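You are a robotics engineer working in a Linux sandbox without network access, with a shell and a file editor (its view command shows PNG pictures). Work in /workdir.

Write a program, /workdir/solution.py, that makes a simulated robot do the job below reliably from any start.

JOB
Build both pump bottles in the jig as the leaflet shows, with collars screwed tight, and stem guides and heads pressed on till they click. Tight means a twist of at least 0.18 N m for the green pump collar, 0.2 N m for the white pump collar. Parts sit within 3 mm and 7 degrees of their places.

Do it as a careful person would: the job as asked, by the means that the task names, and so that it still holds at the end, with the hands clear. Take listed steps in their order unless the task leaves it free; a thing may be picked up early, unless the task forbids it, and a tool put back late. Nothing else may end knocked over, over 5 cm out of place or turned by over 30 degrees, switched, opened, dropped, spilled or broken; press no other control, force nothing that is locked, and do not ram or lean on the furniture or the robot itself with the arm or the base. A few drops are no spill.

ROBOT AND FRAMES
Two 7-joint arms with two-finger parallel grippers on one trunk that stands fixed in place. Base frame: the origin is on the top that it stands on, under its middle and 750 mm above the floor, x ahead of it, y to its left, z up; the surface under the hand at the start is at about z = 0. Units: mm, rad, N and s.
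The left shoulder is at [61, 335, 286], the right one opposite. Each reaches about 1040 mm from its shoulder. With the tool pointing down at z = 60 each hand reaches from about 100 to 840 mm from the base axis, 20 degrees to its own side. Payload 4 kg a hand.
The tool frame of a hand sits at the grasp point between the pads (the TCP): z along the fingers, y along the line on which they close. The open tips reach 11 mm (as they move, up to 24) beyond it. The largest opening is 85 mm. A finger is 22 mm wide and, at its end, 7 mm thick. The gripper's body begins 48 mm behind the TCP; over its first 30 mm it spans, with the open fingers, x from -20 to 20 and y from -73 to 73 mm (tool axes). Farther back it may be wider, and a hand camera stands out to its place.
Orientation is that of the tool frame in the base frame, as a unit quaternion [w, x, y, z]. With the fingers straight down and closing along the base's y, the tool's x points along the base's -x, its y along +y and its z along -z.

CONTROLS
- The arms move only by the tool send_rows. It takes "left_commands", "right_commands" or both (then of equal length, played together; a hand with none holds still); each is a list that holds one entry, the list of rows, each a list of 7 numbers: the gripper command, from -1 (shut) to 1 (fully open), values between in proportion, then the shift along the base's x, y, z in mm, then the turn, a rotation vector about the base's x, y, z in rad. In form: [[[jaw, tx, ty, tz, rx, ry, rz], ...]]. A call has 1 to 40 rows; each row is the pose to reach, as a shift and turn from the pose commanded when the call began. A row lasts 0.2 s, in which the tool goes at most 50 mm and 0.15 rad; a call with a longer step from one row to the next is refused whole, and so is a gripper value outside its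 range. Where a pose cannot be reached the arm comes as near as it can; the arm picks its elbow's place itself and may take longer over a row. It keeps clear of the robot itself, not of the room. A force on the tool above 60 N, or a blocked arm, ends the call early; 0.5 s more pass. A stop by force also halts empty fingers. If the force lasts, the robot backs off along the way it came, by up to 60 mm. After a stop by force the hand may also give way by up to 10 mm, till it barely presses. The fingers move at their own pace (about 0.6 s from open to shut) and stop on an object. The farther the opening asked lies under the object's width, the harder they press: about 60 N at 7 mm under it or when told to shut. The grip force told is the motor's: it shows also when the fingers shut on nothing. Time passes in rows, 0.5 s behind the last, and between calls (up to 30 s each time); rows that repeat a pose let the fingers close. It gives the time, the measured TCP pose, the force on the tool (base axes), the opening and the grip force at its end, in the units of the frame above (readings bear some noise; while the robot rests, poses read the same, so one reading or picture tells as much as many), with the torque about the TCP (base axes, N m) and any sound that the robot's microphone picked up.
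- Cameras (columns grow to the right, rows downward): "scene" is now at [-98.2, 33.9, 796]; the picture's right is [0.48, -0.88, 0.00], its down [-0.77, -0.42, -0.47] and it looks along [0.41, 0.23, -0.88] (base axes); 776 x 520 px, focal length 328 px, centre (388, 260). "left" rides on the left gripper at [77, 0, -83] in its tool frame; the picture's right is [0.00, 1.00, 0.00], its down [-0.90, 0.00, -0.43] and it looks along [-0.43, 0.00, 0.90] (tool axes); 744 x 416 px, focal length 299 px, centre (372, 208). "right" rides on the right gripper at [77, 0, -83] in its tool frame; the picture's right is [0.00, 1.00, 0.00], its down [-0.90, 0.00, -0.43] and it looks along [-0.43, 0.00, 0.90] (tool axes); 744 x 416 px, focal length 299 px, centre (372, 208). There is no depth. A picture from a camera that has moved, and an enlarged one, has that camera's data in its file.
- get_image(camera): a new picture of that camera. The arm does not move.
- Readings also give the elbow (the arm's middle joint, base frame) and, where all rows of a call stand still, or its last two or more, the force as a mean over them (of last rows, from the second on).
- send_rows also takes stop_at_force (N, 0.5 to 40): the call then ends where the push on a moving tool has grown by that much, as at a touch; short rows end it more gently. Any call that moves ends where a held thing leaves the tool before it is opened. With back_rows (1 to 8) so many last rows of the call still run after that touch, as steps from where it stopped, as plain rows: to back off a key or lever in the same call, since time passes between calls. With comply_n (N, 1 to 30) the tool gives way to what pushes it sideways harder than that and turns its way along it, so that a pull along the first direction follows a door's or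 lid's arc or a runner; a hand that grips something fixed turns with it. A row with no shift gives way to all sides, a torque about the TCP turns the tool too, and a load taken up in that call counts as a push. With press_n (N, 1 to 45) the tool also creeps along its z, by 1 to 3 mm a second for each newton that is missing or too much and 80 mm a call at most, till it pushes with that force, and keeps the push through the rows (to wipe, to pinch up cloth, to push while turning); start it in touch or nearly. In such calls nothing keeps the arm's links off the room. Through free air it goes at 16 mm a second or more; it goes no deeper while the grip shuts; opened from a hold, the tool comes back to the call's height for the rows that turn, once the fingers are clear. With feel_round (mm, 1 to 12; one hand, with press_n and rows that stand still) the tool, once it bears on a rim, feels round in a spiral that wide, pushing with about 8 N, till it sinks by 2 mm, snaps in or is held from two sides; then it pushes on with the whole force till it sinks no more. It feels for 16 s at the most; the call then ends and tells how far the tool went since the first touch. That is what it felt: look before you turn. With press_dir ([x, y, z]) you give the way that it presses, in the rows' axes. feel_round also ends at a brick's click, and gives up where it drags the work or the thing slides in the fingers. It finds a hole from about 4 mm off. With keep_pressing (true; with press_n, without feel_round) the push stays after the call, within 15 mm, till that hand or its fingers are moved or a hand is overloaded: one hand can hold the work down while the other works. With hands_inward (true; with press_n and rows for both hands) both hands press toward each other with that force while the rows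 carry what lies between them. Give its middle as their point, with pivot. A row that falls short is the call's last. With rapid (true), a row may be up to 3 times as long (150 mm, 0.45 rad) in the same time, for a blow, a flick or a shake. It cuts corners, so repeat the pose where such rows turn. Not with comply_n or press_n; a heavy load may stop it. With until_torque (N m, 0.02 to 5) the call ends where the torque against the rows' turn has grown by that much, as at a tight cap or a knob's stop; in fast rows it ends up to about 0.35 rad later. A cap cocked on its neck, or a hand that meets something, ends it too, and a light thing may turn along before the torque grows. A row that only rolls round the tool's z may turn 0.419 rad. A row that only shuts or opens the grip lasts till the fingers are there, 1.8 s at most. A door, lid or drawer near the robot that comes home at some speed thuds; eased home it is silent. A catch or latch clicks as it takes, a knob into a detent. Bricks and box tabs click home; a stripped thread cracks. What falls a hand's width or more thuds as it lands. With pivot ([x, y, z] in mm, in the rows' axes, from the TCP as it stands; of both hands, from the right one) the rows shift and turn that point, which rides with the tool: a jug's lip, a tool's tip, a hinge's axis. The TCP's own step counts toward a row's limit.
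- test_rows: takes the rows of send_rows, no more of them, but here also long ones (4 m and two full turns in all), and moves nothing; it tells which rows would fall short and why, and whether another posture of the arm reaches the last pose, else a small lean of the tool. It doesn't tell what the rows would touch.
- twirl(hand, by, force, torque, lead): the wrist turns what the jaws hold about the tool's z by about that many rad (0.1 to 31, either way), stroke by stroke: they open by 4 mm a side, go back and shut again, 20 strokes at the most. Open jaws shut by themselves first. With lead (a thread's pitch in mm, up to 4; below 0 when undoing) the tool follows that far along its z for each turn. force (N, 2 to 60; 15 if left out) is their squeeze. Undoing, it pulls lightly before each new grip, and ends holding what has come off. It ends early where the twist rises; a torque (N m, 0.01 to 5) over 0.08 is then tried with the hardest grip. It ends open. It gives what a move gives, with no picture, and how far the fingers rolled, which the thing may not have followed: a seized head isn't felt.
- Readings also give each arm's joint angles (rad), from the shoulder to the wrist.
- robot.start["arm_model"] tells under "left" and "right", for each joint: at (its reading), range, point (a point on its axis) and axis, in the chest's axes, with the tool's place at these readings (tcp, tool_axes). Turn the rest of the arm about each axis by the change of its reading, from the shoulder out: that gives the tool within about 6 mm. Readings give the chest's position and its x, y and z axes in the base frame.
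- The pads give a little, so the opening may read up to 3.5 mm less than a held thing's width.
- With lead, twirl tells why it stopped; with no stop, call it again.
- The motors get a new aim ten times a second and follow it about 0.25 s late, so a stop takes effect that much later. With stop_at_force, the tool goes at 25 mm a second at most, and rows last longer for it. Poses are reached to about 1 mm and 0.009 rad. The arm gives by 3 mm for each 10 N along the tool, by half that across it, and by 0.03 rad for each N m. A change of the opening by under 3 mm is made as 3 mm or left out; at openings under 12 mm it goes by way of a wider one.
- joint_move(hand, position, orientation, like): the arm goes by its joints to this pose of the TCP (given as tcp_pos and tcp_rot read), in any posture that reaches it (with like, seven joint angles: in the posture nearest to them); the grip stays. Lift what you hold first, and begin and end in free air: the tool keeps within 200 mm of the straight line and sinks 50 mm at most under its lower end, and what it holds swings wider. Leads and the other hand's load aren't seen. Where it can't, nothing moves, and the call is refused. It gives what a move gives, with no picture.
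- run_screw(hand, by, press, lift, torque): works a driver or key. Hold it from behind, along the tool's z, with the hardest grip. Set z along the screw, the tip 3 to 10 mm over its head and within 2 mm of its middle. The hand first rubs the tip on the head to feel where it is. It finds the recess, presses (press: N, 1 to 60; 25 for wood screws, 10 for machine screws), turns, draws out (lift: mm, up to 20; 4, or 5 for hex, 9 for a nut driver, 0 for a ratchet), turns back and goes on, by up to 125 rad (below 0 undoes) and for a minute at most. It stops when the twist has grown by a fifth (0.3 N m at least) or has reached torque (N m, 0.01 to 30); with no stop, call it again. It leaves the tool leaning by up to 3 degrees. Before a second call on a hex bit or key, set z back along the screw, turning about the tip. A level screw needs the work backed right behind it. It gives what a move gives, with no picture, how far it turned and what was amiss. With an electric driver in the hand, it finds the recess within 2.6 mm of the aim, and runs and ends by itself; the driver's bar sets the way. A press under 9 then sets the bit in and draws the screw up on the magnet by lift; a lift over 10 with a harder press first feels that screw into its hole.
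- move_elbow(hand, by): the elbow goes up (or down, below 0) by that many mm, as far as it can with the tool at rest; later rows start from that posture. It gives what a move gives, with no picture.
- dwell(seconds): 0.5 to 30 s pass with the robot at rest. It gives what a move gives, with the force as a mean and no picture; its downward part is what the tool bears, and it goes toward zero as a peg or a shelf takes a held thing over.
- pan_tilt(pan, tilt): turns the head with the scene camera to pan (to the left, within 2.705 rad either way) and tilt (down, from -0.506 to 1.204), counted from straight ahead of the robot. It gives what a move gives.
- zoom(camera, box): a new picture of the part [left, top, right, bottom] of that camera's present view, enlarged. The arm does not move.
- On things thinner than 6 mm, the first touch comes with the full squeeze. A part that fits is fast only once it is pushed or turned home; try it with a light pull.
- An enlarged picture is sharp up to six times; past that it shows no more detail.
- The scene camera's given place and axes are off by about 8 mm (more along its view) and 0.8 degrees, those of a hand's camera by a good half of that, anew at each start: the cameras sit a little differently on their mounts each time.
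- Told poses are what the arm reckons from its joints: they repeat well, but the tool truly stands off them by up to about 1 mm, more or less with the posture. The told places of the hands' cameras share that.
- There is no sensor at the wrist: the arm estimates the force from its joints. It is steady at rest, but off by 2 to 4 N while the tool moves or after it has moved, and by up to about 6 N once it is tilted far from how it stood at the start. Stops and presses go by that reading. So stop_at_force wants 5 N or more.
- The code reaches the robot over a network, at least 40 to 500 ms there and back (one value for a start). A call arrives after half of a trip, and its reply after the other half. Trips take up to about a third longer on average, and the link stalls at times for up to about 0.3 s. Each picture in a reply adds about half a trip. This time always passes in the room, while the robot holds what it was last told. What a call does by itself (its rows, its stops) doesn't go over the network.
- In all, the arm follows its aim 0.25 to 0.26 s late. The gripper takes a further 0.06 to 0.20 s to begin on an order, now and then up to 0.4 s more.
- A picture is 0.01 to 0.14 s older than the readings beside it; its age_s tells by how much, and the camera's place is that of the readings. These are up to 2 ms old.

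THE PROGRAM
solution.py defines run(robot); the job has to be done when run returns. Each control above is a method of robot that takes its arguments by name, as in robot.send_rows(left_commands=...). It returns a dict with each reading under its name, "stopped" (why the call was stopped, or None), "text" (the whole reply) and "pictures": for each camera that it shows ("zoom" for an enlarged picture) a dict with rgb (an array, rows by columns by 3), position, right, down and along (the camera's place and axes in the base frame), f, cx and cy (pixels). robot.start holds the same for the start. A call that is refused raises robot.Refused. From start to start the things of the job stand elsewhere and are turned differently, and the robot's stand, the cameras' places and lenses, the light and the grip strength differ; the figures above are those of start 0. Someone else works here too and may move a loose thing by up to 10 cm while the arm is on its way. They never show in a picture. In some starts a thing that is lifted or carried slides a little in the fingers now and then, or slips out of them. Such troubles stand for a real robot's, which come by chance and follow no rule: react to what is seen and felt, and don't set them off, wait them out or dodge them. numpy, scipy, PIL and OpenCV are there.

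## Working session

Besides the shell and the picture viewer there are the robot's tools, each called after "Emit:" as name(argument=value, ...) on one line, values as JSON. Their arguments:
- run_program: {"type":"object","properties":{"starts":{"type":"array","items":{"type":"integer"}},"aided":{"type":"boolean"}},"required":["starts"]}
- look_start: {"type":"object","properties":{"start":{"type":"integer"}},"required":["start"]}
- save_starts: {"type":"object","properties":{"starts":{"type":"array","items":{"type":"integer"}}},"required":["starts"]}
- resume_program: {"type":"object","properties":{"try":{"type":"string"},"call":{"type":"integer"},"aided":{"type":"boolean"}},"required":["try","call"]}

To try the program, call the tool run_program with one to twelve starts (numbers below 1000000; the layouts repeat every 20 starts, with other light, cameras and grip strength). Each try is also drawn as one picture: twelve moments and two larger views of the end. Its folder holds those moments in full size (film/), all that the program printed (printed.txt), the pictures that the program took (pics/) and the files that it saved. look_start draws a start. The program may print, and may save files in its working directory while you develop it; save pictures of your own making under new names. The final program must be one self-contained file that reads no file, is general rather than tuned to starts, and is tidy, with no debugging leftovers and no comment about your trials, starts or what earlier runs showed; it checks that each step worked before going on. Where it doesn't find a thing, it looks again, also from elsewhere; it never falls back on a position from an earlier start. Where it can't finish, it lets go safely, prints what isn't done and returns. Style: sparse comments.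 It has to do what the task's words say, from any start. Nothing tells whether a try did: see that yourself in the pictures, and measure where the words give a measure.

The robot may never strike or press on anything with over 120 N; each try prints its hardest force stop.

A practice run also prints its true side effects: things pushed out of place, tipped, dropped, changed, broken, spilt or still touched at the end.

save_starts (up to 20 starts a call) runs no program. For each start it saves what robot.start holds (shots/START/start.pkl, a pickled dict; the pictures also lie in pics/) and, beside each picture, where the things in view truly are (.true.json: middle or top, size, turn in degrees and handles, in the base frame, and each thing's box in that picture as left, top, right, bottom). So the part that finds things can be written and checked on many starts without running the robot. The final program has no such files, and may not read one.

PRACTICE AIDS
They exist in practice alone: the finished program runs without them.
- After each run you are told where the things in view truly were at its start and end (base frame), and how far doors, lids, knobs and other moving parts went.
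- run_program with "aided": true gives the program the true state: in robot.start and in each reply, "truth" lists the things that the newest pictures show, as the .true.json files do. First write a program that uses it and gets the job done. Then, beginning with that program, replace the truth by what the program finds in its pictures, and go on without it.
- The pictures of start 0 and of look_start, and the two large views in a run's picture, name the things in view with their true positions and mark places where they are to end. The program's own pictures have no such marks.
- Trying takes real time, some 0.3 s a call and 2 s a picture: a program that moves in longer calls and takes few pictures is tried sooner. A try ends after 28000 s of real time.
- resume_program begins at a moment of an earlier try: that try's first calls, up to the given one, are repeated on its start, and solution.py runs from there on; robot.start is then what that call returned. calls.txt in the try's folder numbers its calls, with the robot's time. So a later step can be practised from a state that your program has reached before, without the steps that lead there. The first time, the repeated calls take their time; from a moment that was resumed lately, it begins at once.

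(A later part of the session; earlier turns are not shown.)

```bash
cd /workdir; python3 -c "import black" 2>&1; python3 -c "import yapf" 2>&1; python3 -c "import pyflakes" 2>&1; cp solution.py dev/before_wrap.py; for f in src/?_*.py; do awk -v f=$f 'length>120 && $0 !~ /#dbg$/ {print f":"NR":"$0}' $f; done | sed 's/^src\///'
```

```text
Traceback (most recent call last):
  File "<string>", line 1, in <module>
    import black
ModuleNotFoundError: No module named 'black'
Traceback (most recent call last):
  File "<string>", line 1, in <module>
    import yapf
ModuleNotFoundError: No module named 'yapf'
Traceback (most recent call last):
  File "<string>", line 1, in <module>
    import pyflakes
ModuleNotFoundError: No module named 'pyflakes'
a_geom.py:152:    face = [(2.5, 0), (7.5, .2), (10, 2), (10.8, 4.8), (PAD_HALF, 12.5)] + [(x, back) for x in (4, PAD_HALF) for back in (8, 18, 28)]
b_view.py:136:    x = np.r_[(blue + orange)[:2] / 2, np.arctan2(*(blue - orange)[1::-1]), RING_RADIUS, np.zeros(6 * (correction is None))]
b_view.py:163:    leaflet = best_border(view, lambda t: not_wood(t) * (t[..., 0] > 4.2), foot + np.outer(np.arange(150, 450, 2), [1, 0, 0]),
c_parts.py:39:SPOUT = np.array([(x, side * y, z) for x, y, low, high in ((8, 8.3, 18.5, 21), (17, 5.3, 18, 21.5), (36.8, 2.5, 17.2, 20))
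c_parts.py:46:BOTTLE = Kind('bottle', [lathe((0, 26), (3, 29), (88, 29), (95, 26.5), (100, 21), (104, 12)), lathe((104, 12), (122, 12))],
c_parts.py:49:CHAMBER = Kind('chamber', [lathe((0, 3), (57, 3)), lathe((57, 4.2), (62.5, 4.2)), lathe((62.5, 4.2), (72, 9.8), (126, 9.8)),
c_parts.py:52:               heels=(Hold(19.6, (28, 20), 54, ANY), Hold(6, (76, 96), 126, ANY[4:])), mouth=8.2, poses=(vec(1, 0, .04),))
c_parts.py:54:SPRING = Kind('spring', [lathe((.5, 6.8), (29.5, 6.8))], [(0, 30, 6.8)], Hold(13.6, (15, 18, 12, 8.5), 30, ANY), 146, 90, 90,
c_parts.py:62:GUIDE = Kind('guide', [lathe((0, 11.8), (11, 11.8), (12, 10.9))], [(0, 12, 11.8)], Hold(23.6, (4, 6), 11.5, SQUARE), 171, 135, 134,
c_parts.py:64:HEAD = Kind('head', [lathe((0, 5.4), (8.5, 5.4)), lathe((8.5, 10.8), (18, 10.8)), lathe((18.4, 12.2), (21, 11.1), (22, 6)),
c_parts.py:65:                     SPOUT[:8], SPOUT[4:]], [(0, 8.5, 5.4), (8.5, 22, 12)], Hold(24, (11, 14.5), 21, (*SQUARE, .4)), 171, 166, 159.5,
c_parts.py:81:        return f'{self.colour} {self.kind.name}' if self.colour in ('blue', 'brown', 'green', 'white') else self.kind.name
c_parts.py:103:        rows = [(*self.at(h), r + 2) for low, high, r in self.kind.rods for h in np.linspace(low + r / 2, high, 2 + int((high - low) / 25))]
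c_parts.py:121:        boxes = [Box(self.at((low + high) / 2), self.R, (.9 * r, .9 * r, (high - low) / 2)) for low, high, r in self.kind.rods]
c_parts.py:156:            if norm(np.cross(screen.centre - view.eye, unit(self.middle() - view.eye))) < screen.size + self.kind.height / 2 + 30:
d_fit.py:16:    """Adds a view's tones, and maps of how well each pixel suits each colour of part near X; usual is the board's warmth."""
d_fit.py:25:    ripple = blurred(abs(light - cv2.medianBlur(np.uint8(light * 40), 2 * int(1.5 * scale + .5) + 1) / np.float32(40)), 1.2 * scale)
d_fit.py:47:    slope = 3.8 * ndimage.gaussian_filter1d(sample(view.tones if fine else view.maps[part.colour], line), 1.5, 1, 1, mode='nearest')
d_fit.py:111:                uv = view.project(part.middle() + changes[:, None, :3] + (X - part.middle()) @ turn(changes[:, 3:]).swapaxes(1, 2))
d_fit.py:152:    x, z, pitch = grid(np.arange(-3, 3.1, .5), np.arange(-8, 8.1, .5), np.arange(-10, 11) * .03 * (expected.kind is not BALL)).reshape(-1, 3).T
d_fit.py:158:    part = fit(guess, [view], (), leeway(vec(1, .4, 1.5) if slid else vec(.3, .3, .3), vec(.004, .04 if slid else .006), .02, R), (), (1.5, 1, .8, .8))
d_fit.py:169:        values = sample(view.maps[part.colour], uv[:, None] + out[:, None] * vec(-2.5, -1.2, 1.3, 2.5)[:, None]) if len(uv) else np.zeros((1, 4))
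d_fit.py:203:    within, round_it = (sample(view.tones[..., 0], uv + scale * offsets[:, :2]) for offsets in (disc, 6.8 * CIRCLE[::3]))
d_fit.py:252:    X = model.middle() + np.random.default_rng(0).uniform(-1, 1, (60000, 3)) * max(model.kind.height - model.bare, 64) * .65
d_fit.py:256:    return np.r_[within, round_it] - model.middle(), np.r_[np.ones(len(within)) / len(within), -np.ones(len(round_it)) / len(round_it)]
d_fit.py:269:    scores = np.array([padded.ravel()[at[:, None] + np.round(points @ R.T / VOXEL).astype(int) @ strides] @ weights for R in turns])
d_fit.py:288:                    yield fit(moved(guess, vec(0, 0, rise, 0, 0, 0)), views, screens, leeway(vec(3, 3, .02), .001, .3), coarse=(2,))
d_fit.py:301:    return clearance(np.array([part.at(h) for h in np.linspace(part.bare, part.kind.height, 7)[1:-1]]), 0, other.solids()) < 2
d_fit.py:319:        lying = [fit(guess, views, screens, leeway(30, .01, 2.)) for guess in candidates(whole, volume, low, toppled(kind), 6 * tumbled)]
d_fit.py:322:            part.score = rating(part, views, screens) - (part in free) * (.07 + .1 * (norm(part.settlings()).min() < .15))
d_fit.py:355:    lines = [cv2.line(np.zeros((2 * half + 1,) * 2, np.uint8), *np.int32(np.round(half + np.outer([-half, half], way[:2]))).tolist(), 1)
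e_arm.py:193:        return u, (awkwardness(u).max(1) + .5 * np.abs(swivels)[:, None] + np.maximum(20 - margin, 0) / 10 + tightness(room) + cramped
e_arm.py:215:        detours = np.random.default_rng(0).normal(size=(150, 7)) * np.outer(np.linspace(.05, .5, 150), [1, 1, 0, 1, 0, 1, 0])
e_arm.py:217:        ways += [[toward_park(start, share), toward_park(end, share)] for share in (.15, .3, .6)] + [[toward_park(middle, 1)]]
e_arm.py:257:        """Brings the camera to look at a target from about the given side (a unit vector), with about one of the rolls."""
e_arm.py:265:        cost = (3 * norm(out - side) + abs(wrap(np.subtract.outer(roll, rolls))).min(1) + .15 * abs(u - self.joints()).max(-1)
f_plan.py:50:    cost = 1.5 * abs(slant) + .7 * tilt + .3 * rank + np.maximum(12 - touch, 0) / 10 + np.maximum(4 - depth - above * cos, 0) ** 2 / 2
f_plan.py:70:    """A pose over p where what hangs lowest under the tool clears the ceiling, drawn back so that the camera looks down."""
f_plan.py:91:    return lambda grip: (np.tile(vec(*axis, rest_height(kind, *grip)), (len(turns), 1)), turns, 3 * lean(turns[:, :, 2]))
f_plan.py:95:    """A goal: on one of these spots, at one of the slants; without any, upright if the part can stand, or else lying."""
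f_plan.py:102:        feet = spots[spot] - turns[:, :, 2] * vec(1, 1, 0) * kind.height / 2 - lowest(turns, np.concatenate(kind.pieces))[:, None] * UP
f_plan.py:139:    squeeze = vec(0, .4, 1.5)[:, None] + np.maximum(5 - room, 0) / 3 + np.maximum(1.8 - room, 0) + 2 * np.maximum(.5 - room, 0)
f_plan.py:157:            yield Plan(cost[k] + onward.cost, arm, part, hold, (grip_p[i], grip_R[i]), openings[narrow[i]], (first[i], R[i], u[k]))
f_plan.py:164:    """Ways to pass a part on toward a goal: the cost, where the giver offers it, where the taker starts, and its grip."""
f_plan.py:180:            cost = cost + offer_cost + tightness((norm(X[:, :, None] - centres[:, None]) - radii[:, None] - sizes).min((1, 2)) - 10)
f_plan.py:183:                yield (grip_cost[i] + cost[j] + (onward.cost if onward else 20), (offer_p[j], offer_R[j], offer_u[-1, j]),
f_plan.py:209:        p, turns = np.tile(p, (len(offsets), 1)) + np.outer(aside * min(part.kind.width / 2, 7), across), np.tile(R, (len(offsets), 1, 1))
f_plan.py:252:    turn_first, turn_u, turn_cost = descents(turner, wrench_place(axis, COLLAR.seat, turn_R), turn_R, COLLAR_GAP, ceiling, solids)
g_room.py:9:    'clutter': [((-45, -1400, 0), (900, -440, 20)), ((-45, -1400, 0), (900, -450, 75)), ((80, -1400, 0), (900, -468, 135)),
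g_room.py:124:                sockets, correction, misfit = fit_rings(views[-4:], edges[-4:], rough, more=pad_misfit(arm.first_view, arm.first_gap))
g_room.py:144:            sockets, _, misfit = fit_rings([view], [[ring_edge(view, centre) for centre in rough]], rough, arm.correction)
g_room.py:156:            arm.vantage(centre, max(2.6 * half[1], 230) + centre[2] / 2, unit(UP + .55 * heading(azimuth)), [0, np.pi], self.solids(arm))
g_room.py:179:        top = middle + grid(*[np.arange(10 - half, half - 9, 4) for half in BOARD_HALF], [BOARD_TOP]).reshape(-1, 3) @ axes.T
g_room.py:235:        low, high = vec(*centre[:2] - PATCH - 45, 1), vec(*centre[:2] + PATCH + 45, 200 if tumbled else 146 if tall else 64)
g_room.py:260:            if wanted and part.score > .45 and not any(overlap(part, other) or overlap(other, part) for other in self.loose):
g_room.py:276:        X = vec(*centre[:2], BALL.height / 2) + grid(*[np.arange(-half, half, 1.5) for half in PATCH + 60], [0]).reshape(-1, 3)
g_room.py:279:        X = X[clearance(X[:, None], 0, self.bounds() + self.fittings['parts board'] + self.fittings.get('pegs', [])) > 2.5]
g_room.py:291:        lines = [self.jig + grid([-50, 50], [-90, 90], heights).reshape(-1, 3) @ self.jig_axes.T for heights in ([JIG_TOP], [0, JIG_TOP])]
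g_room.py:295:        places = self.jig + grid(np.arange(-50, 51, 2), np.arange(-90, 91, 2), [JIG_TOP]).reshape(-1, 3) @ self.jig_axes.T
g_room.py:296:        found = [refined(guess, views, screens) for guess in outlined(model, blanks, places[cdist(places, self.sockets).min(1) > 32], 8)]
g_room.py:303:        usual, opposite = self.jig + ([TALL_PARTS, SMALL_PARTS] if kind in (BOTTLE, CHAMBER) else [SMALL_PARTS, TALL_PARTS])
h_job.py:58:                plan.cost += 4 + norm(SHOULDER[self.other(arm).side][:2] - pump.axis) / 300 + 2 * part.kind.heels.index(heel)
h_job.py:136:        """Carries the held part to where the camera overlooks the first goal it can reach; returns how it is to be put there."""
h_job.py:167:            self.fittings.setdefault('unknown', []).append(Rod(arm.holding().middle() * vec(1, 1, 0), arm.holding().foot, 20))
h_job.py:199:        """Moves one of the parts to open ground, pushing it if it cannot be gripped; returns whether there was a way."""
h_job.py:200:        options = [plan for part in parts for plan in self.options(part, ANY, onto_table(part.kind, *self.free_spots(part.foot)))]
h_job.py:204:        options = [option for part in parts for arm in self.arms for option in shoves(arm, part, self.ceiling(), self.solids(None, [part]))]
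h_job.py:211:        apart = {other: clearance(other.points(), 0, part.solids(), 60.) for other in self.loose if other.kind is not part.kind}
h_job.py:315:        """Lets go of a chamber that has caught in the neck, and takes it again unless it falls home; returns whether it did."""
h_job.py:325:        """Presses the held part on, with a fresh grip if it has slid; returns False for a head that has missed its stem."""
h_job.py:442:        """Picks up a suitable part, first moving it or its neighbours where it cannot be gripped as it lies; returns the arm."""
h_job.py:449:            if self.promising(options) or not any(self.rearrange(group) for group in [parts, *self.neighbours(parts[0])]):
h_job.py:488:                near = [part for part in self.loose if part.kind is kind and norm(self.sockets - part.middle()).min() < 130]
h_job.py:500:        options = [option for arm in self.arms for option in screwings(arm, self.other(arm), pump.axis, self.ceiling(), solids)]
h_job.py:539:            reply = arm.rows(np.c_[path - path[0], -np.outer(rolls, UP)][1:], press_n=7, press_dir=[0, 0, -1], until_torque=.3)
h_job.py:584:            undone = [kind.name for kind in ORDER if kind not in pump.parts] + ['tightening the collar'] * (not pump.tight)
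```

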